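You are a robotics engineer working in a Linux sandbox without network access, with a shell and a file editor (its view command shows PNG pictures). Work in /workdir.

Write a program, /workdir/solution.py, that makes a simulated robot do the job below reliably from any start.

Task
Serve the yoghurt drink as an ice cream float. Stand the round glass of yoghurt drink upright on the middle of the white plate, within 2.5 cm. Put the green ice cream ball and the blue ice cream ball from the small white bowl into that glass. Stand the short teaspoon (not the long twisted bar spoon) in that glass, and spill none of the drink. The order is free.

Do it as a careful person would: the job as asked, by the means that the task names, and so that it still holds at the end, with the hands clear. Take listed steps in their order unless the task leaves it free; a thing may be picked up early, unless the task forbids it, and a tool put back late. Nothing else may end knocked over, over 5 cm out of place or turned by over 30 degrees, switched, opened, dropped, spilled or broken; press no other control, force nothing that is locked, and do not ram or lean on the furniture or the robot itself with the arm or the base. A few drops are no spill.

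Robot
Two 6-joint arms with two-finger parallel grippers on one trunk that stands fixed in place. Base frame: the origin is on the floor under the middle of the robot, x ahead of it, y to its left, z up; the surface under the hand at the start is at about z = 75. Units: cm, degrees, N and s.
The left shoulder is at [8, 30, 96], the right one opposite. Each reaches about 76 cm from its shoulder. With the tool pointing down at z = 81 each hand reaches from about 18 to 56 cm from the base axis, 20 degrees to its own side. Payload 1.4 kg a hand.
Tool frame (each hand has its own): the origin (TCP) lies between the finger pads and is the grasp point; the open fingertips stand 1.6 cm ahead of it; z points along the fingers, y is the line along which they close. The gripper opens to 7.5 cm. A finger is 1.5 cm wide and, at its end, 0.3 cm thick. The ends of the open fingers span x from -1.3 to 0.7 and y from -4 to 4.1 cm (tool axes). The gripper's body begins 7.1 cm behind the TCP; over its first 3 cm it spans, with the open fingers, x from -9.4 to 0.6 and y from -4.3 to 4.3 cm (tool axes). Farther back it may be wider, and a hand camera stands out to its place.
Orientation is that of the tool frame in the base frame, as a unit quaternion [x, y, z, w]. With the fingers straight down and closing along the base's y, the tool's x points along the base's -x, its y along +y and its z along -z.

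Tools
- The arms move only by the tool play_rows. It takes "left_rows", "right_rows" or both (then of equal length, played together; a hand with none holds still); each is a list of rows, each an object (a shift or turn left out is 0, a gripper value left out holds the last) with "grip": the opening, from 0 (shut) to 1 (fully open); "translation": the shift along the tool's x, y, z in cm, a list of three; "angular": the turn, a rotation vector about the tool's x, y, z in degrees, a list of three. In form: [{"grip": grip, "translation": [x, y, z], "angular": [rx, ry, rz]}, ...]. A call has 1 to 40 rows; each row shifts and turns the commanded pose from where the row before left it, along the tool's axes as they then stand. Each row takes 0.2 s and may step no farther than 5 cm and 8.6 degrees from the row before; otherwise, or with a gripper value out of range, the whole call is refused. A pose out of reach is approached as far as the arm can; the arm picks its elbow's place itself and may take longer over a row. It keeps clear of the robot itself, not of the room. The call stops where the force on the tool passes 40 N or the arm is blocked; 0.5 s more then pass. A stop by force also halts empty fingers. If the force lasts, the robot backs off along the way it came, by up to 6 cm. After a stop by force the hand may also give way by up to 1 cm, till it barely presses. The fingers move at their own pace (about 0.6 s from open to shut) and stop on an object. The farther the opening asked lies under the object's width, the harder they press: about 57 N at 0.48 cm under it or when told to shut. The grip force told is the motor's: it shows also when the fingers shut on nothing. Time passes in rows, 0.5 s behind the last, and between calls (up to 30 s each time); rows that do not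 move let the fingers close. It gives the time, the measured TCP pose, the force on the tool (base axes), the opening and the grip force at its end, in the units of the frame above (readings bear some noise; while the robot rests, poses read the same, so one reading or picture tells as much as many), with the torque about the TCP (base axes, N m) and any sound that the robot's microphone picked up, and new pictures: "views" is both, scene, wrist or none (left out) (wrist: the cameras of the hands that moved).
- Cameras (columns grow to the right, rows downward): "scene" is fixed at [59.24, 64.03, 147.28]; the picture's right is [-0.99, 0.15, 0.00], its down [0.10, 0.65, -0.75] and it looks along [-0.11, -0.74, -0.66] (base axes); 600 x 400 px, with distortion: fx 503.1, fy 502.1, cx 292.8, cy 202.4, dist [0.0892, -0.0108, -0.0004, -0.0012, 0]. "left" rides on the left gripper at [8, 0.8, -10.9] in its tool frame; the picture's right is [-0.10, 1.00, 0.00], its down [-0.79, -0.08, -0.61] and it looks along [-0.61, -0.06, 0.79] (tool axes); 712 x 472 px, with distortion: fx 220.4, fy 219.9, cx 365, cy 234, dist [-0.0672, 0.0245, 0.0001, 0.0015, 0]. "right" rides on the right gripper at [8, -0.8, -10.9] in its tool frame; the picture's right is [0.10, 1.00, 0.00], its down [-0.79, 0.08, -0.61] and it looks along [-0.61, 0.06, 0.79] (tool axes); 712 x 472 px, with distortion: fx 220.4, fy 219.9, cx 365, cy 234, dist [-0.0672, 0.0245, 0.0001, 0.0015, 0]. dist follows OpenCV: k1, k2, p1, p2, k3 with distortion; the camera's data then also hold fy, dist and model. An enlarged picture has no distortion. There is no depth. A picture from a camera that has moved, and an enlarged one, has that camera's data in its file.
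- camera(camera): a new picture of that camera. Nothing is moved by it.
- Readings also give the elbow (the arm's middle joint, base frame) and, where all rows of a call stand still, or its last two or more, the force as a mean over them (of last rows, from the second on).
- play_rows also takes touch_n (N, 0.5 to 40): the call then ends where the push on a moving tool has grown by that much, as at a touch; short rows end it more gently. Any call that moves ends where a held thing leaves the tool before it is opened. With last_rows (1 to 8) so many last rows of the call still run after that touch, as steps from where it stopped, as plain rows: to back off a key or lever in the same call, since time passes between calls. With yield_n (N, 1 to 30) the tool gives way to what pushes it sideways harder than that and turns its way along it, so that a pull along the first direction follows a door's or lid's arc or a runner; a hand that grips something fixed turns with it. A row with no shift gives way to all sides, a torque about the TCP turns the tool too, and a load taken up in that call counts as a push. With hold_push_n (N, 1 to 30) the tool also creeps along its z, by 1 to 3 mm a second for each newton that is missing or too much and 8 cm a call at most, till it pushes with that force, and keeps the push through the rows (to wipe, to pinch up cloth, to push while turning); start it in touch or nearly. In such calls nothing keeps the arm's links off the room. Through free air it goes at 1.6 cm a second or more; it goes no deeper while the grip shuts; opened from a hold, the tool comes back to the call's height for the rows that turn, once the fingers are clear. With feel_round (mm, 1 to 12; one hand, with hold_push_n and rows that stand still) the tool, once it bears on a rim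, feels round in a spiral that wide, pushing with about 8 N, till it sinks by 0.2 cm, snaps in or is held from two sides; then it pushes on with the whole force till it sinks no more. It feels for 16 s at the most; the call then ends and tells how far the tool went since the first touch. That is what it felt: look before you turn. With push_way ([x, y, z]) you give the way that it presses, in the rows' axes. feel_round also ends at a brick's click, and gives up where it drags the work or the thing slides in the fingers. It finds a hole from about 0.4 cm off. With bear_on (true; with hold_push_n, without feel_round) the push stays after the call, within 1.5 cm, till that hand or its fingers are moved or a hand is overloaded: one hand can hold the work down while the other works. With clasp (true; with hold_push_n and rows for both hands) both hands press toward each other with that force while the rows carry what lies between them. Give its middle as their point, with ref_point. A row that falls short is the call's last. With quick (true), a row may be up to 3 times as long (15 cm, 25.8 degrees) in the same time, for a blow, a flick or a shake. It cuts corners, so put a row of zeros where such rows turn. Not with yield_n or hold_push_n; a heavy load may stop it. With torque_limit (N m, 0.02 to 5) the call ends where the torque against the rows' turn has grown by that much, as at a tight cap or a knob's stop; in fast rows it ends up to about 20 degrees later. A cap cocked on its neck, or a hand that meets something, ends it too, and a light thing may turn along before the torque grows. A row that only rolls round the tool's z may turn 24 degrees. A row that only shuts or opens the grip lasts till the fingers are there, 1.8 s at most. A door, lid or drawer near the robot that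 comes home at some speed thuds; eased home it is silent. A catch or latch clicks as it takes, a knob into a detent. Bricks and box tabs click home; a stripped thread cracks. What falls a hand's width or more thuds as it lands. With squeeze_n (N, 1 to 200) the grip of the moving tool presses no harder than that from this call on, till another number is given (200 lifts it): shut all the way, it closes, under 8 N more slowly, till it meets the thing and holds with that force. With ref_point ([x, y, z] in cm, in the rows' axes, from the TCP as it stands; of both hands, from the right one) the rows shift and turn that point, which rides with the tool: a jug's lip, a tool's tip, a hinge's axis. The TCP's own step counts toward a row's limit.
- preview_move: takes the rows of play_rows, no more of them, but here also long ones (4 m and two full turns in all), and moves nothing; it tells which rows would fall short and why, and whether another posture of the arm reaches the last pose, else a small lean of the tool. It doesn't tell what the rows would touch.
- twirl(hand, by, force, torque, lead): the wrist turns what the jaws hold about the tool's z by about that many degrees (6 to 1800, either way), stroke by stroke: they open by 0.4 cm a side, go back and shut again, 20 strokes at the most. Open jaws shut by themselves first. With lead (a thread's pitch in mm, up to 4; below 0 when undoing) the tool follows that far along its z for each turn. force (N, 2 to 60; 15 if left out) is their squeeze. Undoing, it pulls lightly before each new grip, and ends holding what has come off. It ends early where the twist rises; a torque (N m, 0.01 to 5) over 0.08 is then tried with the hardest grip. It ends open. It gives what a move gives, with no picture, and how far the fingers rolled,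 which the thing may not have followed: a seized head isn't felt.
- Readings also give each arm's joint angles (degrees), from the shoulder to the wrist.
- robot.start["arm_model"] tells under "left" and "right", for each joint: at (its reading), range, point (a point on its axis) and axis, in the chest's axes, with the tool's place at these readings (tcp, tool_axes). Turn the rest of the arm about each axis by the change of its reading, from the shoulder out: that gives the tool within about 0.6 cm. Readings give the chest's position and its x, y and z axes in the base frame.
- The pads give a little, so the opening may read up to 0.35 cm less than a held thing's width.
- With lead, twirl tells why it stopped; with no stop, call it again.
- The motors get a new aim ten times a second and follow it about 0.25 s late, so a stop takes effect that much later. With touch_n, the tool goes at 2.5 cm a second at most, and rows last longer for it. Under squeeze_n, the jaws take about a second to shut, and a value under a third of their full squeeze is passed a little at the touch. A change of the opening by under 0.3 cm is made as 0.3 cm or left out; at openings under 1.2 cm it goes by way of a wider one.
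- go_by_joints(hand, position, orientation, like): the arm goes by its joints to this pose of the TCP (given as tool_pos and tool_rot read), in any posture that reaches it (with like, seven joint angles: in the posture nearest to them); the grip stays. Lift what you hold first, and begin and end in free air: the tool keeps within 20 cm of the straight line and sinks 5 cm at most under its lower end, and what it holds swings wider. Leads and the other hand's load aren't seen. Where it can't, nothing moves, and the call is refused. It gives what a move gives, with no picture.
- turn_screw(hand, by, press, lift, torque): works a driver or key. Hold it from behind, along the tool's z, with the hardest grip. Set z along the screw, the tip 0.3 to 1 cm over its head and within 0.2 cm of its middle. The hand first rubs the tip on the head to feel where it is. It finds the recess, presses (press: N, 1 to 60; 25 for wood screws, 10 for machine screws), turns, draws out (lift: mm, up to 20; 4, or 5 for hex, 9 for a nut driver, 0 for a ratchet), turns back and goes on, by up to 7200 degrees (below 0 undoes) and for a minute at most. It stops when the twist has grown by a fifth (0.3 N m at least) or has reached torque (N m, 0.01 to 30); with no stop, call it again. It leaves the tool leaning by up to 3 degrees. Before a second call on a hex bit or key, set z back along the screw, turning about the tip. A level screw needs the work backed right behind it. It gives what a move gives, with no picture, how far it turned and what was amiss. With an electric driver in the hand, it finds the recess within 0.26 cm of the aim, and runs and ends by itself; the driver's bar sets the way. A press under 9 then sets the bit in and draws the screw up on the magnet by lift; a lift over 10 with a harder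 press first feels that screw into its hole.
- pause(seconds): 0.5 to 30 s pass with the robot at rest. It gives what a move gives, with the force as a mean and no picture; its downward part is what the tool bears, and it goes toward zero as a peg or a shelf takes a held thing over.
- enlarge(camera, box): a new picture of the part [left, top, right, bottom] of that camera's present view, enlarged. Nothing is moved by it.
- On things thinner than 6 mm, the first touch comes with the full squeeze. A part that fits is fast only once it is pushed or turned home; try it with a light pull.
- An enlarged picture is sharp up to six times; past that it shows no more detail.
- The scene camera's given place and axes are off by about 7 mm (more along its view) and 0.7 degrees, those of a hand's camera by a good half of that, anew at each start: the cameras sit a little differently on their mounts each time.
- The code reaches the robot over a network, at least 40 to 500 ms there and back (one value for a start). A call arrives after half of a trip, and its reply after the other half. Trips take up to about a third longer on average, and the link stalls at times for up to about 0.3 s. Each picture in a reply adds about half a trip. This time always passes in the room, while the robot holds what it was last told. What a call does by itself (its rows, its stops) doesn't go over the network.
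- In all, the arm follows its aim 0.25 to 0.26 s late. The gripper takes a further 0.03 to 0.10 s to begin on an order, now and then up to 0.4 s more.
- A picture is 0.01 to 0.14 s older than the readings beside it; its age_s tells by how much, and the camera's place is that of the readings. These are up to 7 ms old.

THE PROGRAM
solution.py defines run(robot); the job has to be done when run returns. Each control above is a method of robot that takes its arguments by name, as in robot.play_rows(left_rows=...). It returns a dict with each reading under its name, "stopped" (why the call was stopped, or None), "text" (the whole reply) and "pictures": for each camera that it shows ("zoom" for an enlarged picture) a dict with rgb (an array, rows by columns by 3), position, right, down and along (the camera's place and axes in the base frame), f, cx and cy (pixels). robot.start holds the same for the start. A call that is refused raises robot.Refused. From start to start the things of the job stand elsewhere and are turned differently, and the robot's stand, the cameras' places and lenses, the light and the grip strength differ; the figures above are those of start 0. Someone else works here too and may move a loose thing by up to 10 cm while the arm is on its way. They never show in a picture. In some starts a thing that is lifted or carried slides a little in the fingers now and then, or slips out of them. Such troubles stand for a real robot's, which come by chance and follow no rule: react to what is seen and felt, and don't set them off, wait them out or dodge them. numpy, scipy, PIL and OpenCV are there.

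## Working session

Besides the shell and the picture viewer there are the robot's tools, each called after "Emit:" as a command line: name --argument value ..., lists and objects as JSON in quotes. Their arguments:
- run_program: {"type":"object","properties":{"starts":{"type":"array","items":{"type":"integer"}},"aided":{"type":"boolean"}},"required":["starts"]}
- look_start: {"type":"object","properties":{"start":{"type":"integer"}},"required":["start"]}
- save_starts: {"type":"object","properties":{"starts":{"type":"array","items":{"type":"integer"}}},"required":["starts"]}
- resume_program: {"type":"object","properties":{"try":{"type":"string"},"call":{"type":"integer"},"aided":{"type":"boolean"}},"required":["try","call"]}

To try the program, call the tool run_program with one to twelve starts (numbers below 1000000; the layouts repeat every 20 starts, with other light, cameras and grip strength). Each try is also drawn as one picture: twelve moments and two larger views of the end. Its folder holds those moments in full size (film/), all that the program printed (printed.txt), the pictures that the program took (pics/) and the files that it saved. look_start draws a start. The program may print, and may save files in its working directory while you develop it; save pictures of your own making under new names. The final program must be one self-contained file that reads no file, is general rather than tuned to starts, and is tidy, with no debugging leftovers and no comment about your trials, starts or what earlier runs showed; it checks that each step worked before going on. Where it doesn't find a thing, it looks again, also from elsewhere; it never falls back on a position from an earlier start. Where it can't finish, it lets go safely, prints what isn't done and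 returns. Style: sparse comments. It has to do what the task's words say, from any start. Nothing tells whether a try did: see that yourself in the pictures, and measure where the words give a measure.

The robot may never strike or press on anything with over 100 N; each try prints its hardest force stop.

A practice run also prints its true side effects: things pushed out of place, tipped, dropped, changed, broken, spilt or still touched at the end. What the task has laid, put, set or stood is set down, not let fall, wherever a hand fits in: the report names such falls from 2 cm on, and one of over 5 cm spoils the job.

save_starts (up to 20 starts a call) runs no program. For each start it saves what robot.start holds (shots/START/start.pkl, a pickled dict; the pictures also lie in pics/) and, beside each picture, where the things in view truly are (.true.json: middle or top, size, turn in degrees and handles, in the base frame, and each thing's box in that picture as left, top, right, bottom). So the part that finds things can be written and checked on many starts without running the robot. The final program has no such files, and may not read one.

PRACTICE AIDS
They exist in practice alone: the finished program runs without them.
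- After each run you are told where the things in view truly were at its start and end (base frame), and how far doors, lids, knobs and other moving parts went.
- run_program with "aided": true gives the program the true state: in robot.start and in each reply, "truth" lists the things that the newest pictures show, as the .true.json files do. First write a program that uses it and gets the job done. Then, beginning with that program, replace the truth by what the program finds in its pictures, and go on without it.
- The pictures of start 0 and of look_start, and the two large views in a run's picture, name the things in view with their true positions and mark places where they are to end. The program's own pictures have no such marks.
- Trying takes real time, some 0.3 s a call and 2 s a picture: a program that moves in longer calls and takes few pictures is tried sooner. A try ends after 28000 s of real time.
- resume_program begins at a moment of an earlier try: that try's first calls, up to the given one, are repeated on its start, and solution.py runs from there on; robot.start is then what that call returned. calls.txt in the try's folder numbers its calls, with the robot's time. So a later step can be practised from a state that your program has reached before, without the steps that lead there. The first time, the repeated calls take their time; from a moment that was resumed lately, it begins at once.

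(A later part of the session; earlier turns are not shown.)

```bash
cd /workdir; cat src/job.py | head -420
```

```text
SHAPES = {'plate': plate_outline, 'bowl': bowl_outline, 'glass': glass_outline}
LIKELY = {'plate': 0.48, 'bowl': 0.42, 'glass': 0.5}
SURE = {'plate': 0.64, 'bowl': 0.52, 'glass': 0.58}
GLASS_GRIP_H = 7.25
SPOON_GRIP, SPOON_OPENING, TIP_CORNER = 3.9, 3.2, np.array([-0.6, 0, 1.6])
SPOON_DROOP, TRIES = 4, 7
GLASS_SQUEEZE, SPOON_SQUEEZE = 35, 12


def turn_by(degrees):
    return rotvec(np.radians(degrees) * UP)


def apart(a, b):
    return np.linalg.norm(flat(a - b))


class HeldGlass:
    """The glass's foot and axis in the tool frame, and the hand's unread tilt."""

    def __init__(self, arm, look, foot):
        self.arm, self.origin = arm, foot
        self.note(look, foot)
        self.unread = look.tool.T @ arm.R

    def note(self, look, foot):
        self.foot, self.axis = look.tool.T @ (foot - look.tcp), look.tool.T @ UP

    def follow(self, look):
        tilt = np.cross(look.tool @ self.axis, UP)[:2]
        foot, tilt, score = look.measure(glass_outline, look.tcp + look.tilted(tilt).tool @ self.foot, 0.8, tilt)
        log_fit(look, 'glass', foot, tilt, score)  #D
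        if score > LIKELY['glass']:
            self.note(look.tilted(tilt), foot)
            log('held', self.foot, self.axis)  #D

    def upright(self, yaw):
        """For a heading of the hand: its orientation as read, and the way from it to the foot."""
        R = rotvec(np.cross(self.arm.R @ self.axis, UP)) @ self.arm.R
        R = turn_by(yaw - heading((R @ self.unread)[:, 2])) @ R
        return R @ self.unread, R @ self.foot


class SpoonGrasp(NamedTuple):
    """along counts from the spoon's middle toward its bowl; with sense 1 the bowl is on the camera's side."""
    arm: Arm
    along: float
    slant: float
    sense: int = 1
    bank: float = 0

    def pose(self, centre, way):
        c, s = np.cos(np.radians(self.slant)), np.sin(np.radians(self.slant))
        x, z = c * self.sense * way + s * UP, s * self.sense * way - c * UP
        R = rotvec(np.radians(self.bank) * way) @ np.c_[x, np.cross(z, x), z]
        return centre + self.along * way - R @ TIP_CORNER, R

    def sights(self):
        """The heights above the grasp from which the camera shows the whole spoon."""
        spoon = np.zeros(3), np.array([1.0, 0, 0])
        p, R = self.pose(*spoon)
        return [rise for rise in (3.5, 5, 6.5, 8) if self.arm.lens.sees((spoon_points(*spoon) - p - rise * UP) @ R, 45).all()]


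class HeldSpoon:
    """The gripped point and the spoon's tip, in the tool frame."""

    def __init__(self, grasp):
        slant = np.radians(grasp.slant + SPOON_DROOP)
        self.grasp, self.arm, self.grip = grasp, grasp.arm, TIP_CORNER + [0.2, 0, -0.45]
        self.tip = self.grip + (SPOON_L / 2 - grasp.along) * np.array([grasp.sense * np.cos(slant), 0, np.sin(slant)])
        self.doubts = itertools.cycle((9, -18, 9))

    @property
    def axis(self):
        return unit(self.tip - self.grip)

    def ends(self):
        return np.array([self.tip - SPOON_L * self.axis, self.tip])

    def drooped(self, degrees):
        return self.grip + rotvec([0, -np.radians(degrees), 0]) @ (self.tip - self.grip)

    def fit(self, look, droop):
        """The score and the tip of the spoon's bowl, sought from a guess at how far it has drooped."""
        tip = self.drooped(droop)
        for reach in (0.8, 0.4):
            way = look.tool @ unit(tip - self.grip)
            scoop, _, score = look.measure(scoop_outline(way, look.tool[:, 1]), look.tcp + look.tool @ tip - 2 * way, reach, height=reach, lean=0.01)
            scoop = look.tool.T @ (scoop - look.tcp)
            tip = scoop + 2 * unit(scoop - self.grip)
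        return score - 0.02 * np.linalg.norm(tip - self.tip), tip

    def look(self):
        """Measures the spoon in a new picture, unless it is held edge on. Gives the picture with the spoon left out."""
        look = self.arm.look()
        if self.arm.width > 0.45:
            score, tip = max((self.fit(look, droop) for droop in (-9, 0, 9, 18)), key=lambda fit: fit[0])
            log('scoop', round(score, 2), tip, 'was', self.tip)  #D
            if score > 0.6:
                self.tip = tip
        tip, way = look.tcp + look.tool @ self.tip, look.tool @ self.axis
        rim = scoop_outline(1.15 * way, 1.25 * look.tool[:, 1])(None)[:, :3]
        return look.hiding(tip - 2.1 * way + rim).hiding(tip - np.outer([4, 4, 12, 12], way) + np.outer([.5, -.5, .6, -.6], look.tool[:, 1]))


class Job:
    def __init__(self, robot):
        self.robot, self.room = robot, Room()
        self.arms = [Arm(robot, 'right'), Arm(robot, 'left')]
        self.scene_error = np.zeros(3)
        self.last_seen, self.tried = {}, {name: [] for name in (*BALLS, 'spoon')}
        self.lifted, self.done, self.changed, self.dipped = set(), set(), False, False
        self.sides = itertools.cycle([(37, 35), (27, -35), (7, 50), (45, -10)])

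    def take(self, arm):
        for other in self.arms:
            if other is not arm:
                other.park()
        return arm

    def travel(self, arm, p, R, load=None, grip=None, step=3.0):
        q = arm.solve(p, R)
        if q is None:
            raise Trouble('a place is out of reach')
        body, options = hand_points(arm.width), {} if grip is None else {'grip': grip, 'squeeze_n': 200}
        self.take(arm).swing(q, body if load is None else np.vstack([body, load]), step, **options)

    def note_load(self, arm):
        self.lifted.add(arm.held)
        self.changed = True

    def deliver(self, arm, action, put_back=None):
        """Tries action for as long as the hand has its load; failing that, puts the load back."""
        name = arm.held
        for attempt in [action] * 3 + [put_back or (lambda: self.put_back(arm))] * 2:
            try:
                return attempt()
            except Trouble as trouble:
                print(f'{TITLES[name]} is not there yet: {trouble}')
                log('trouble', trouble)  #D
                if not (arm.held and arm.holds(name)):
                    arm.held, self.last_seen[name] = None, flat(arm.p) + TABLE * UP
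                    return None
        arm.lower(arm.p, TABLE, step=0.8)
        arm.release(1.5)

    def put_back(self, arm):
        p, R = arm.took
        arm.rise(22 if arm.held == 'spoon' else 13)
        self.travel(arm, p + 9 * UP, R)
        arm.reach(p + 1.5 * UP, step=0.8)
        arm.lower(p, p[2] - 0.5)
        arm.relax()
        arm.release(1.2)

    # Finding things

    def scene(self):
        return View(self.robot.camera(camera='scene')['pictures']['scene'])

    def overviews(self):
        """The counter from the fixed camera, then from the hands, turned several ways."""
        for arm in self.arms:
            arm.park()
        yield self.scene()
        for turn in (35, 0, 65):
            for arm in self.arms:
                self.take(arm).fold(turn)
                yield arm.look()

    def guesses(self, name):
        """Places that may hold a thing, each with whether it clearly does."""
        for view in self.overviews():
            by_hand = isinstance(view, Look)
            plan = Plan(view, cell=0.3 if by_hand and name in SHAPES else 0.2)
            if name == 'spoon':
                peaks = [(score - 0.05, centre[:2]) for score, centre, _ in plan.spoons()][:2]
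            else:
                peaks = plan.peaks(1.5 * plan.ball(name, TABLE + BALL_R + 0.4) if name in BALLS else getattr(plan, name)(), 2, 6.0)
            for value, xy in peaks:
                log('guess', name, round(value, 2), xy, rel(name, xy))  #D
                if value > 0.4:
                    yield np.r_[xy, TABLE] - (0 if by_hand else self.scene_error), value > 0.55

    def vantage(self, target, distance, height, steepest, aside, arms):
        """An arm and a pose from which its camera shows target, if need be from beyond the platform's edge."""
        arms = [arm for arm in self.arms if arm.held] or arms or self.arms
        arms = sorted(arms, key=lambda a: np.linalg.norm(target - a.base) + (12 if a.parked else 0))
        for past, pitch, arm in itertools.product((min(PLATFORM[1, 0] + 6, target[0] + 1), -np.inf), range(steepest, 60, 10), arms):
            for turn in (aside, 0, 25, -25, 50, -50, 75, -75):
                R = tool_frame(heading(target - arm.base) + turn, pitch)
                p = target - distance * R[:, 2]
                p[2] = max(p[2], TABLE + max(height, 22 if arm.held == 'spoon' else 18.5 if 'spoon' in self.lifted else 0))
                sight = p + R @ arm.mount['p'] - target
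                if (target[0] + sight[0] * (PLATFORM[1, 2] - target[2]) / sight[2] > past
                        and self.room.clearance(p + hand_points(OPEN) @ R.T, ('clutter',)) > 2.5 and arm.solve(p, R) is not None):
                    return arm, p, R
        return None

    def looks(self, places, name=None, distance=17, steepest=12, aside=0, arms=None):
        """Each of the places, then of the guesses at name, with an arm and its picture. Over a doubtful place the hand stays high."""
        for place, clear in itertools.chain(((place, True) for place in places), self.guesses(name) if name else ()):
            found = self.vantage(place, distance if clear else 26, 14 if clear else 26, steepest, aside, arms)
            if found:
                arm, p, R = found
                self.travel(arm, p, R, grip=None if arm.held else OPEN)
                yield place, arm, arm.look()

    def measure(self, look, name, reaches, near=None, **options):
        """Updates where a round thing is. Gives the look with its tilt mended, or None."""
        fits = []
        for reach in reaches:
            foot, tilt, score = look.measure(SHAPES[name], self.room.at[name] if near is None else near, reach, **options)
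            log_fit(look, name, foot, tilt, score)  #D
            if score > LIKELY[name] and -2.5 < foot[2] - TABLE < 3.5:
                fits.append((score, foot, tilt))
                if score > SURE[name]:
                    break
        if not fits:
            return None
        _, self.room.at[name], tilt = max(fits, key=lambda fit: fit[0])
        return look.tilted(tilt)

    def find(self, name, steepest=12, aside=0):
        """Brings a hand's camera over a round thing and measures it."""
        known = [self.room.at[name]] if name in self.room.at else []
        for place, arm, look in self.looks(known, name, 15 if name == 'bowl' else 17, steepest, aside):
            look = self.measure(look, name, (2.0, 5.0), near=flat(place) + (TABLE + 0.5) * UP)
            if look:
                return arm, look
        self.room.at.pop(name, None)
        raise Missing(f'{TITLES[name]} was not found')

    def survey(self):
        for arm in self.arms:
            arm.park()
        plan = Plan(self.scene())
        for name in SHAPES:
            value, xy = plan.peaks(getattr(plan, name)(), 1)[0]
            log('survey', name, round(value, 2), xy, rel(name, xy))  #D
            if value > 0.5:
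                self.room.at[name] = np.r_[xy, TABLE]
        seen = self.room.at.get('plate')
        self.find('plate')
        if seen is not None and apart(seen, self.room.at['plate']) < 5:
            self.scene_error = flat(seen - self.room.at['plate'])
            for name in set(self.room.at) - {'plate'}:
                self.room.at[name] = self.room.at[name] - self.scene_error

    # The glass

    def glass_grasp(self, foot):
        """The arm and the steepest side grasp that reach the glass with some way to spare."""
        for spare, pitch in [(1.6, pitch) for pitch in range(45, 66, 3)] + [(0.7, pitch) for pitch in range(63, 73, 3)] + [(-0.5, 72)]:
            for arm in sorted(self.arms, key=lambda a: np.linalg.norm(foot - a.base)):
                for turn in (0, 15, -15, 30, -30, 45, -45):
                    R = tool_frame(heading(foot - arm.base) + turn, pitch)
                    p, ahead = foot + (GLASS_GRIP_H + 0.65 / np.sin(np.radians(pitch))) * UP, unit(flat(R[:, 2]))
                    way = np.array([p - back * R[:, 2] + hand_points(OPEN) @ R.T for back in (0, 4, 8)])
                    if self.room.clearance(way, ('glass', 'plate')).min() > 1.5 and all(
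                            arm.solve(p + d, R) is not None for d in (spare * ahead, (spare - 1) * ahead + 6 * UP, 2 * UP - 12 * R[:, 2])):
                        return arm, R, p - foot
        raise Trouble('the glass is out of reach')

    def grasp_glass(self):
        if 'glass' not in self.room.at:
            self.find('glass')
        foot = self.room.at['glass']
        arm, R, grip = self.glass_grasp(foot)
        self.travel(arm, foot + grip - 12 * R[:, 2] + 2 * UP, R, grip=OPEN)
        for back, reach, leeway in ((6.5, 2.0, 5.0), (3.0, 1.0, 2.0), (0.0, 0.7, 1.5), (0.0, 0.5, 1.5)):
            if not self.measure(arm.look(), 'glass', (reach, 5.0)):
                arm.rise(15)
                self.find('glass')
                raise Trouble('the glass was not where it had been seen')
            if apart(self.room.at['glass'], foot) > leeway:
                raise Trouble('the glass has moved')
            foot = self.room.at['glass']
            if np.linalg.norm(foot + grip - back * R[:, 2] - arm.p) > 0.3:
                arm.reach(foot + grip - back * R[:, 2], step=1.5 if back else 0.6, within=0.5 if back else 0.2)
        arm.seize('glass', GLASS_SQUEEZE)
        self.note_load(arm)
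        look = self.measure(arm.look(), 'glass', (0.5, 1.5))
        if not look:
            self.release_glass(arm)
            raise Trouble('the glass does not show in the hand')
        return HeldGlass(arm, look, self.room.at.pop('glass'))

    def release_glass(self, arm):
        arm.release(OPEN)
        arm.shift(2.5 * UP - 1.0 * unit(flat(arm.R[:, 2])), step=0.6)
        arm.shift(5 * UP - 3.0 * unit(flat(arm.R[:, 2])))

    def glass_route(self, glass, spot):
        """The heading and the height with which the held glass gets to spot most freely."""
        arm, choices = glass.arm, []
        now = heading(arm.R[:, 2])
        level, hang = glass.upright(now)
        body = np.vstack([hand_points(arm.width) @ level.T, hang + glass_points()])
        for turn in heading(spot - arm.base) - now + np.array([0, -10, 10, -20, 20, -30, 30, -45, 45, -60, 60]):
            end = spot - turn_by(turn) @ hang
            if all(arm.solve(end + rise * UP, turn_by(turn) @ level) is not None for rise in (0, 3)):
                gap = self.room.clearance(end + body @ turn_by(turn).T, ('plate',))
                choices.append((min(gap, 3.5) - 0.02 * len(choices), turn, end))
        if not choices:
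            raise Trouble('its place is out of reach')
        gap, turn, end = max(choices, key=lambda choice: choice[0])
        lowest = max(spot[2], glass.origin[2] + PLATE_FLOOR * (apart(arm.p, end) > 12)) - hang[2] + 2.6
        for height in lowest + np.arange(0, 10, 0.8):
            way = [flat(arm.p + s * (end - arm.p)) + height * UP + body @ turn_by(s * turn).T for s in np.linspace(0, 1, 25)]
            if self.room.clearance(np.array(way), ('plate',)).min() > min(1.5, gap):
                break
        return now + turn, height

    def step_glass(self, glass, by, yaw, step):
        """Moves the laden hand by what the readings call for, since its sag changes on the way."""
        arm = glass.arm
        arm.shift(by, glass.upright(yaw)[0] @ arm.R.T @ arm.aim_R, step=step, turn=2.0)

    def carry_glass(self, glass, to_plate):
        arm = glass.arm
        for _ in range(16):
            look = arm.look()
            glass.follow(look)
            spot = self.room.at['plate'] + PLATE_FLOOR * UP if to_plate else glass.origin
            foot = arm.p + arm.R @ glass.unread.T @ glass.foot
            if to_plate and apart(foot, spot) < 3.5:
                tilt = arm.R @ logrot(glass.unread.T)
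                look = look.hiding(arm.p + arm.R @ glass.foot + glass_points() @ rotvec(np.cross(UP, arm.R @ glass.axis)).T)
                look = self.measure(look, 'plate', (1.5, 5.0), tilt=tilt[:2], lean=3.0)
                if not look:
                    self.place_from_scene('plate')
                    continue
                if np.linalg.norm(logrot(look.tool @ glass.unread @ arm.R.T)) > np.radians(4):
                    glass.unread = look.tool.T @ arm.R
                spot = self.room.at['plate'] + PLATE_FLOOR * UP
            yaw, height = self.glass_route(glass, spot)
            goal = spot - glass.upright(yaw)[1]
            if apart(goal, arm.p) < 1.3 and abs(yaw - heading(arm.R[:, 2])) < 12:
                return self.set_glass_down(glass, spot)
            now, here = heading(arm.R[:, 2]), arm.p - 0.5 * unit(flat(arm.R[:, 2]))
            for _ in range(7):
                if arm.p[2] < height - 0.5:
                    self.step_glass(glass, (flat(here) + height * UP - arm.p).clip(-1, [1, 1, 2.5]), now, 0.5)
            share = 1 / np.ceil(apart(goal, arm.p) / 10)
            self.step_glass(glass, share * flat(goal - arm.p) + (height - arm.p[2]) * UP, now + share * (yaw - now), 1.2)
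        raise Trouble('it did not come to its place')

    def place_from_scene(self, name):
        plan = Plan(self.scene())
        value, xy = plan.peaks(getattr(plan, name)(), 1)[0]
        spot = np.r_[xy, self.room.at[name][2]] - self.scene_error
        if value < 0.4 or apart(spot, self.room.at[name]) < 2:
            raise Trouble(f'{TITLES[name]} does not show')
        self.room.at[name] = spot

    def set_glass_down(self, glass, spot):
        """Aims short by the arm's sideways sag, which springs back as the glass is set down."""
        arm, yaw = glass.arm, heading(glass.arm.R[:, 2])
        goal = spot - glass.upright(yaw)[1] + 0.8 * flat(arm.p - arm.aim).clip(-1, 1)
        self.step_glass(glass, flat(goal - arm.p), yaw, 0.5)
        touched = arm.lower(goal, goal[2] - 1.5)
        log('set down', touched, arm.p - goal)  #D
        if not touched or arm.p[2] > goal[2] + 1.5:
            raise Trouble('it did not come to stand')
        self.room.at['glass'] = spot
        self.release_glass(arm)

    def place_glass(self):
        if 'plate' not in self.room.at:
            self.find('plate')
        glass = self.grasp_glass()
        self.deliver(glass.arm, lambda: self.carry_glass(glass, True), lambda: self.carry_glass(glass, False))
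        if 'glass' not in self.room.at:
            self.room.at['glass'] = self.last_seen.get('glass', glass.origin)
            glass.arm.release(OPEN)

    def face_glass(self, arm, look, reach, leeway):
        """Measures the glass from a hand that brings something."""
        foot = self.room.at['glass']
        look = self.measure(look, 'glass', (reach, 5.0))
        if not look:
            arm.rise(24 if arm.held == 'spoon' else 15)
            self.find('glass')
        if not look or apart(self.room.at['glass'], foot) > leeway:
            raise Trouble('the glass has moved')
        return look

    # The balls

    def spot_ball(self, look, colour, near, reach, height=0.1, least=0.4):
        """Measures a ball near a place, if it shows; height tells how well its level is known."""
        plan = Plan.around(look, near, reach + 5, 0.1 if reach < 8 else 0.15)
        score = plan.ball(colour, near[2]) * (plan.distance(near) < reach)
        if 'glass' in self.room.at:
            score *= plan.distance(look.on_plane(look.project(self.room.at['glass'] + DRINK_H * UP), near[2])) > DRINK_R
        value, xy = plan.peaks(score, 1)[0]
        centre, _, score = look.measure(ball_outline(colour), np.r_[xy, near[2]], 0.2 + height, height=height, lean=0.01)
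        log_fit(look, colour, centre, (0, 0), score, value)  #D
        if value > 0.15 and score > least:
            self.room.at[colour] = centre
            return True
        return False

    def spot_balls_in_bowl(self, look, least=0.4):
        for colour in BALLS:
            if colour not in self.done:
                self.spot_ball(look, colour, self.room.at['bowl'] + (BOWL_FLOOR + BALL_R) * UP, 4.0, least=least)

    def find_ball(self, colour):
        """Tells whether it lies in the bowl."""
        def elsewhere(places, name=None):
            for place, _, look in self.looks(places, name):
                if self.spot_ball(look, colour, flat(place) + (TABLE + BALL_R + 0.8) * UP, 16, height=0.8):
                    self.last_seen[colour] = flat(self.room.at[colour]) + TABLE * UP
                    return apart(self.room.at[colour], self.room.at.get('bowl', 0)) > BOWL_R
            return False
```

```bash
cd /workdir; sed -n 420,760p src/job.py
```

```text
            return False
        for name in BALLS:
            self.room.at.pop(name, None)
        if colour in self.last_seen and elsewhere([self.last_seen.pop(colour)]):
            return False
        self.room.at.pop(colour, None)
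        for steepest, aside in ((12, 0), (2, 40), (22, -40)):
            self.spot_balls_in_bowl(self.find('bowl', steepest, aside)[1])
            if colour in self.room.at:
                return True
        if elsewhere([self.room.at[name] for name in ('glass', 'bowl') if name in self.room.at], colour):
            return False
        raise Missing(f'{TITLES[colour]} was not found')

    def ball_grasp(self, colour):
        """The arm and the orientation whose fingers get round the ball most freely, unlike those that failed."""
        ball = self.room.at[colour]
        frames = np.array([(turn, pitch, roll) for pitch in range(0, 46, 5) for turn in (range(-180, 180, 15) if pitch else [0])
                           for roll in range(-180, 180, 10) if np.sin(np.radians(pitch)) * abs(np.sin(np.radians(roll))) < 0.25])
        turn, pitch, roll = frames.T
        awkward = np.abs((turn - roll + 180) % 360 - 180) / 600 + pitch * (1 - np.cos(np.radians(turn))) / 150 + (pitch - 15).clip(0) / 50
        wide, caged = (hand_points(width) - BALL_IN_HAND for width in (BALL_OPENING, BALL_CAGE))
        choices = []
        for arm in self.arms:
            Rs = np.array([tool_frame(heading(ball - arm.base) + frame[0], *frame[1:]) for frame in frames])
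            above, there = ball + 0.6 * UP + wide @ Rs.transpose(0, 2, 1), ball + caged @ Rs.transpose(0, 2, 1)
            near = np.minimum(*(self.room.clearance(pts, (colour, 'clutter')) for pts in (above, there + 0.15 * UP)))
            far = self.room.clearance(there[:, caged[:, 2] < -5], set(self.room.at) - {'glass'} | {'clutter'})
            value = 1.5 * np.minimum(near, 0.5) + 0.5 * np.minimum(far - 2.5, 0) - 2 * np.abs(Rs[:, 2, 1]) - awkward - 0.3 * arm.parked
            for R in self.tried[colour]:
                value -= 0.7 * (np.einsum('nij,ij->n', Rs, R) > 1 + 2 * np.cos(np.radians(25)))
            choices += [(value[k], arm, Rs[k]) for k in np.flatnonzero((near > -1.0) & (far > 0.5))]
        for value, arm, R in sorted(choices, key=lambda choice: -choice[0]):
            if all(arm.solve(ball - R @ BALL_IN_HAND + rise * UP + 0.7 * R[:, 2], R) is not None for rise in (0, 11)):
                log('ball grasp', arm.side, round(value, 2), 'z', R[:, 2], 'x', R[:, 0], 'tilt', round(R[2, 1], 2))  #D
                return arm, R
        raise Trouble(f'{TITLES[colour]} is out of reach')

    def track_ball(self, arm, colour, in_bowl, reach, leeway, least):
        """The hand's place for gripping the ball. One that shows less clearly than least is placed by the bowl."""
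        ball, bowl, look = self.room.at[colour], self.room.at.get('bowl'), arm.look()
        if in_bowl:
            look = self.measure(look, 'bowl', (reach, 5.0), height=0.4 * reach)
            if look:
                for name in set(BALLS) & set(self.room.at):
                    self.room.at[name] = self.room.at[name] + self.room.at['bowl'] - bowl
                self.spot_balls_in_bowl(look, least)
        elif not self.spot_ball(look, colour, ball, leeway, height=0.6):
            look = None
        if not look or apart(self.room.at[colour], ball) > leeway:
            raise Trouble(f'{TITLES[colour]} is not where it was')
        return self.room.at[colour] - look.tool @ BALL_IN_HAND

    def pick_ball(self, colour):
        in_bowl = self.find_ball(colour)
        arm, R = self.ball_grasp(colour)
        self.travel(arm, self.room.at[colour] - R @ BALL_IN_HAND + 10 * UP, R, grip=BALL_OPENING)
        self.tried[colour].append(R)
        arm.shift(self.track_ball(arm, colour, in_bowl, 1.5, 4.0, 0.4) + 3.2 * UP - arm.p, step=1.2)
        goal = self.track_ball(arm, colour, in_bowl, 0.8, 1.5, 0.58)
        arm.shift(goal + 1.6 * UP - arm.p, step=0.5)
        arm.lower(goal, goal[2] + 0.85, step=0.3)
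        log('at ball', arm.p - goal)  #D
        if arm.p[2] > goal[2] + 1.3 or apart(arm.p, goal) > 0.8:
            raise Trouble(f'the fingers did not get round {TITLES[colour]}')
        arm.grip(BALL_CAGE, wait=1)
        if arm.lower(arm.p, goal[2] + (0.2 if in_bowl else -1.0), step=0.25):
            arm.shift(0.6 * (arm.p[2] - arm.aim[2]) * UP)
        log('at ball', arm.p - goal)  #D
        arm.pinch(colour)
        self.note_load(arm)
        del self.room.at[colour]
        return arm

    def drop_ball(self, arm):
        arm.rise()
        top = self.room.at['glass'] + 9.2 * UP
        for pitch in (17, 24, 31, 38, 45):
            R = tool_frame(heading(top - arm.base), pitch)
            spot = unit(flat(R[:, 2])) * (pitch - 15) * 0.035 - R @ BALL_IN_HAND
            if all(arm.solve(top + spot + R[:, 2] * 2 + rise * UP, R) is not None for rise in (0, 7)):
                break
        self.travel(arm, top + spot + (8 if 'spoon' in self.lifted else 5) * UP, R, step=1.5)
        for rise, reach, leeway in ((1.8, 2.0, 4.0), (-1.7, 0.7, 1.5)):
            self.face_glass(arm, arm.look(), reach, leeway)
            log_truth(arm.held)  #D
            arm.reach(self.room.at['glass'] + spot + (9.2 + rise) * UP, step=0.7, within=0.3)
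        self.face_glass(arm, arm.look(), 0.5, 1.5)
        log_truth(arm.held)  #D
        miss = arm.p - self.room.at['glass'] - spot
        if apart(miss, 0) > 1.3 or miss[2] > 9.2:
            raise Trouble('it did not get into the mouth of the glass')
        arm.release(0.8)
        arm.shift(7 * UP, step=0.8)

    def add_ball(self, colour):
        arm = self.pick_ball(colour)
        self.deliver(arm, lambda: self.drop_ball(arm))

    # The spoon

    def spot_spoon(self, look, near, reach, least, headings=range(0, 360, 6)):
        plan = Plan.around(look, near, reach + 11, 0.125)
        for score, centre, way in plan.spoons(near[2], headings, plan.distance(near) < reach):
            log_spoon(look, centre, heading(way), score)  #D
            if score > least:
                self.last_seen['spoon'] = centre
                return centre, way
        return None

    def find_spoon(self):
        known = [self.last_seen.pop('spoon')] if 'spoon' in self.last_seen else []
        for place, arm, look in self.looks(known, 'spoon'):
            spoon = self.spot_spoon(look, place, 13, 0.48)
            if spoon:
                beyond = spoon[0] + 14 * unit(flat(spoon[0] - arm.base))
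                self.room.map_clutter([look] + [found[2] for found in self.looks([beyond], None, 20, 22, arms=[arm])], *spoon)
                log_clutter(self.room)  #D
                return spoon
        raise Missing('the teaspoon was not found')

    def spoon_grasps(self, turning):
        """Grasps by the handle's end to stand the spoon, or nearer its middle to lay it down better."""
        arms = sorted(self.arms, key=lambda a: a.parked)
        grasps = [SpoonGrasp(arm, -SPOON_GRIP, slant) for slant in (25, 20, 15, 10) for arm in arms]
        if turning:
            holds = ((-1, 0), (-SPOON_GRIP, 0), (-1, 11), (-1, -11), (-1, 18), (-1, -18))
            grasps = [SpoonGrasp(arm, along, slant, sense, bank) for along, bank in holds
                      for slant in (0, -12, 12, -24, 24) for arm in arms for sense in (1, -1)]
        return [grasp for grasp in grasps if grasp.sights()]

    def hand_fits(self, grasp, spoon, spare):
        (p, R), hand = grasp.pose(*spoon), hand_points(SPOON_OPENING)
        out = unit(flat(p - grasp.arm.base))
        return (self.room.clearance(p + hand[hand[:, 2] < -2] @ R.T) > 1.2 + spare
                and all(grasp.arm.solve(p + d, R) is not None for d in (spare * out - UP, spare * out + 11 * UP, -spare * out)))

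    def spoon_entry(self, grasp):
        """The hand's orientation with the held spoon standing in the glass."""
        arm, foot, choices = grasp.arm, self.room.at['glass'], []
        for lean in (13, 18, 22):
            for turn in (0, 15, -15, 30, -30, 45, -45, 60, -60):
                pitch = 90 - grasp.slant - SPOON_DROOP - lean
                R = tool_frame(heading(foot - arm.base) + turn, pitch)
                p, back = foot + 11 * UP, -unit(flat(R[:, 2]))
                gap = self.room.clearance(p + hand_points(SPOON_OPENING) @ R.T, ('glass', 'clutter'))
                if gap > 1.8 and all(arm.solve(p + d, R) is not None for d in (-UP, 13 * UP, 13 * UP + 8 * back)):
                    choices.append((min(gap, 4) - abs(turn) / 60 - abs(pitch - 48) / 10, R))
        return max(choices, key=lambda choice: choice[0])[1] if choices else None

    def better_place(self, grasp, spoon, spare):
        """Where grasp can lay the spoon so that it can then be taken by the handle's end."""
        enders = [g for g in self.spoon_grasps(False) if g.slant >= 20 and self.spoon_entry(g) is not None]
        moves = [(turn, np.array([x, y, 0])) for turn in range(-160, 161, 20) for x in (-8, -4, 0, 4, 8, 12) for y in (-8, -4, 0, 4, 8)]
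        for turn, by in sorted(moves, key=lambda move: abs(move[0]) / 15 + np.linalg.norm(move[1]))[1:]:
            centre, way = spoon[0] + by, turn_by(turn) @ spoon[1]
            carried = [(spoon[0] + share * by + 4 * UP, turn_by(share * turn) @ spoon[1]) for share in (1 / 3, 2 / 3)]
            if (self.room.clearance(spoon_points(centre + 0.5 * UP, way)) > 3 and self.hand_fits(grasp, (centre, way), spare + 0.5)
                    and all(self.room.clearance(spoon_points(*pose)) > 1.5 and self.hand_fits(grasp, pose, spare) for pose in carried)
                    and any(all(self.hand_fits(g, (centre, turn_by(k) @ way), 1.5) for k in (-9, 9)) for g in enders)):
                return centre, way
        return None

    def track_spoon(self, arm, spoon, reach, turn):
        seen = self.spot_spoon(arm.look(), spoon[0], reach, 0.38, heading(spoon[1]) + np.linspace(-turn, turn, 17))
        if not seen:
            raise Trouble('the teaspoon is not where it was')
        self.room.shift_clutter(seen[0] - spoon[0])
        return seen

    def hover_over_spoon(self, spoon):
        """Brings a hand over the spoon. Gives the grasp, the spoon as seen from there, and where to lay it if need be."""
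        def serves(grasp, turning, spare):
            if not self.hand_fits(grasp, spoon, spare):
                return None
            return self.better_place(grasp, spoon, spare) if turning else self.spoon_entry(grasp)
        for turning in (False, True):
            for grasp in sorted(self.spoon_grasps(turning), key=self.tried['spoon'].count):
                if self.tried['spoon'].count(grasp) < 2 and serves(grasp, turning, 0.6) is not None:
                    p, R = grasp.pose(*spoon)
                    self.travel(grasp.arm, p + 10 * UP, R, grip=SPOON_OPENING)
                    spoon = self.track_spoon(grasp.arm, spoon, 5.5, 20)
                    use = serves(grasp, turning, 0.2)
                    log('spoon plan', grasp.arm.side, grasp[1:], turning, use if turning else use is not None)  #D
                    if use is not None:
                        return grasp, spoon, use if turning else None
        raise Trouble('the teaspoon is out of reach')

    def pick_spoon(self, grasp, spoon):
        arm = grasp.arm
        for rise in (grasp.sights()[0], 1.5):
            p, R = grasp.pose(*spoon)
            arm.shift(p + (rise + self.room.ground(p) - TABLE) * UP - arm.p, R, step=1.0)
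            if rise > 2:
                spoon = self.track_spoon(arm, spoon, 1.8, 8)
        touched = arm.lower(p, p[2] - 2.0)
        log('spoon touch', touched, arm.p - p)  #D
        if arm.p[2] > p[2] + self.room.ground(p) - TABLE + 3.0:
            raise Trouble('the fingers did not get down to the teaspoon')
        arm.seize('spoon', SPOON_SQUEEZE)
        self.note_load(arm)
        arm.ease()
        return HeldSpoon(grasp)

    def lift_spoon(self, held, height):
        """Draws it out from under the robot's platform first."""
        arm = held.arm
        under = PLATFORM[1, 0] + 2.5 - (arm.p + held.ends() @ arm.R.T)[:, 0].min()
        if under > 0 and arm.p[2] < PLATFORM[1, 2]:
            arm.took = arm.took[0] + [under, 0, 0], arm.took[1]
            arm.shift([under, 0, 2.0], step=0.8)
        arm.rise(height)

    def lay_spoon(self, held, place):
        arm, (p, R) = held.arm, held.grasp.pose(*place)
        self.lift_spoon(held, 6.0)
        arm.shift(p + 4 * UP - arm.p, R, turn=5.0)
        arm.shift(-2 * UP, step=1.0)
        arm.lower(p, p[2] - 2.0)
        arm.relax()
        arm.release(SPOON_OPENING)
        self.last_seen['spoon'] = place[0]
        arm.rise()

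    def stand_spoon(self, held):
        arm, entry = held.arm, self.spoon_entry(held.grasp)
        self.lift_spoon(held, 14 if arm.R[2, 2] < -0.85 else 24)
        if entry is None:
            raise Trouble('the glass is out of reach')
        back = -unit(flat(entry[:, 2]))
        self.travel(arm, self.room.at['glass'] + 11.5 * UP + 8 * back - entry @ held.tip, entry, load=held.ends(), step=2.0)
        for behind, reach, leeway in ((4.0, 2.0, 4.0), (0.2, 1.0, 1.5)):
            look = self.face_glass(arm, held.look(), reach, leeway)
            log_truth('spoon')  #D
            goal = self.room.at['glass'] + behind * back - look.tool @ held.tip
            arm.reach(goal + 11.0 * UP, step=1.0, within=0.3)
        if arm.lower(goal, goal[2] + 7.2, step=0.7):
            held.tip = held.drooped(next(held.doubts))
            raise Trouble('it met the rim')
        look = self.face_glass(arm, held.look(), 0.7, 1.5)
        log_truth('spoon')  #D
        goal = self.room.at['glass'] + 0.9 * back - look.tool @ held.tip
        if apart(goal, arm.p) > 2.8:
            raise Trouble('it is not in the mouth of the glass')
        self.dipped = True
        arm.shift(goal + 2.6 * UP - arm.p, step=0.5)
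        touched = arm.lower(goal, goal[2] + 0.4, step=0.45, gently=True)
        log('spoon in', touched, arm.p - goal)  #D
        if arm.p[2] > goal[2] + 3.0:
            raise Trouble('it did not reach the bottom')
        arm.look()  #D
        log_truth('spoon')  #D
        arm.release(2.3)
        arm.shift(2.5 * back + 3.5 * UP, step=0.7)
        arm.shift(2 * back + (TABLE + 19 - arm.p[2]) * UP)

    def add_spoon(self):
        for _ in range(2):
            grasp, spoon, place = self.hover_over_spoon(self.find_spoon())
            self.tried['spoon'].append(grasp)
            held = self.pick_spoon(grasp, spoon)
            self.tried['spoon'].clear()
            self.dipped = False
            if place is None:
                return self.deliver(held.arm, lambda: self.stand_spoon(held))
            self.deliver(held.arm, lambda: self.lay_spoon(held, place))

    # The whole job

    def inspect(self):
        """Looks at the glass, from up to three sides, and notes what is where it belongs."""
        offsets = []
        self.done.discard('glass')
        for steepest, aside in ((17, 0), next(self.sides), next(self.sides)):
            arm, look = self.find('glass', steepest, aside)
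            foot = self.room.at['glass']
            log('afloat', [round(look.afloat(colour, foot), 2) for colour in BALLS], sorted(self.lifted))  #D
            self.done |= {colour for colour in BALLS if colour in self.lifted and look.afloat(colour, foot) > 0.3}
            if 'spoon' in self.lifted - self.done:
                near = arm.close_up(look, foot + np.vstack([circle(2, 4.5, 12), circle(14, 5, 12)])[:, :3])
                keep(near, name='near', foot=foot, tilt=(0, 0), score=1, px=near.project(foot + glass_points()))  #D
                log('handle', round(near.handle(foot), 2), self.dipped)  #D
                if near.handle(foot) > (0.06 if self.dipped else 0.15):
                    self.done.add('spoon')
            if self.measure(look.hiding(foot + glass_points()), 'plate', (1.5, 4.0), near=foot - PLATE_FLOOR * UP, height=0.4, lean=1.0):
                offsets.append(apart(foot, self.room.at['plate']))
                log('off the middle', foot - self.room.at['plate'])  #D
            if offsets and np.mean(offsets) < (1.5 if len(offsets) == 1 else 1.9):
                self.done.add('glass')
            if self.done >= self.lifted:
                break
        if not offsets:
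            self.room.at.pop('plate', None)

    def attempt(self, step, *args):
        """Gives the number of tries that it counts for."""
        cost = 1
        try:
            step(*args)
        except Trouble as trouble:
            print(f'trying again: {trouble}')
            log('trouble', trouble)  #D
            if isinstance(trouble, Missing):
                cost, self.changed = 3, bool(self.lifted)
        for arm in self.arms:
            try:
                arm.rise()
            except Trouble as trouble:
                print(trouble)
        return cost

    def serve(self):
        """Gives the things that did not get to their places."""
        steps = {'glass': (self.place_glass,), 'green': (self.add_ball, 'green'), 'blue': (self.add_ball, 'blue'), 'spoon': (self.add_spoon,)}
        tries = dict.fromkeys(steps, 0)
        self.attempt(self.survey)
        while True:
            left = [name for name in steps if name not in self.done and tries[name] < TRIES and (name == 'glass' or 'glass' in self.room.at)]
            if not left:
                return [name for name in steps if name not in self.done]
            name = min(set(left) & set(BALLS), key=lambda colour: (tries[colour], BALLS.index(colour))) if left[0] in BALLS else left[0]
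            tries[name] += self.attempt(*steps[name])
            if self.changed:
                self.attempt(self.inspect)
                self.changed = False


def run(robot):
    robot = Spy(robot)  #D
    job = Job(robot)
    left = job.serve()
    for arm in job.arms:
        job.attempt(arm.park)
    for name in left:
        print(f'not done: {TITLES[name]} is not seen', 'on the middle of the plate' if name == 'glass' else 'in the glass')
    robot.done()  #D
```

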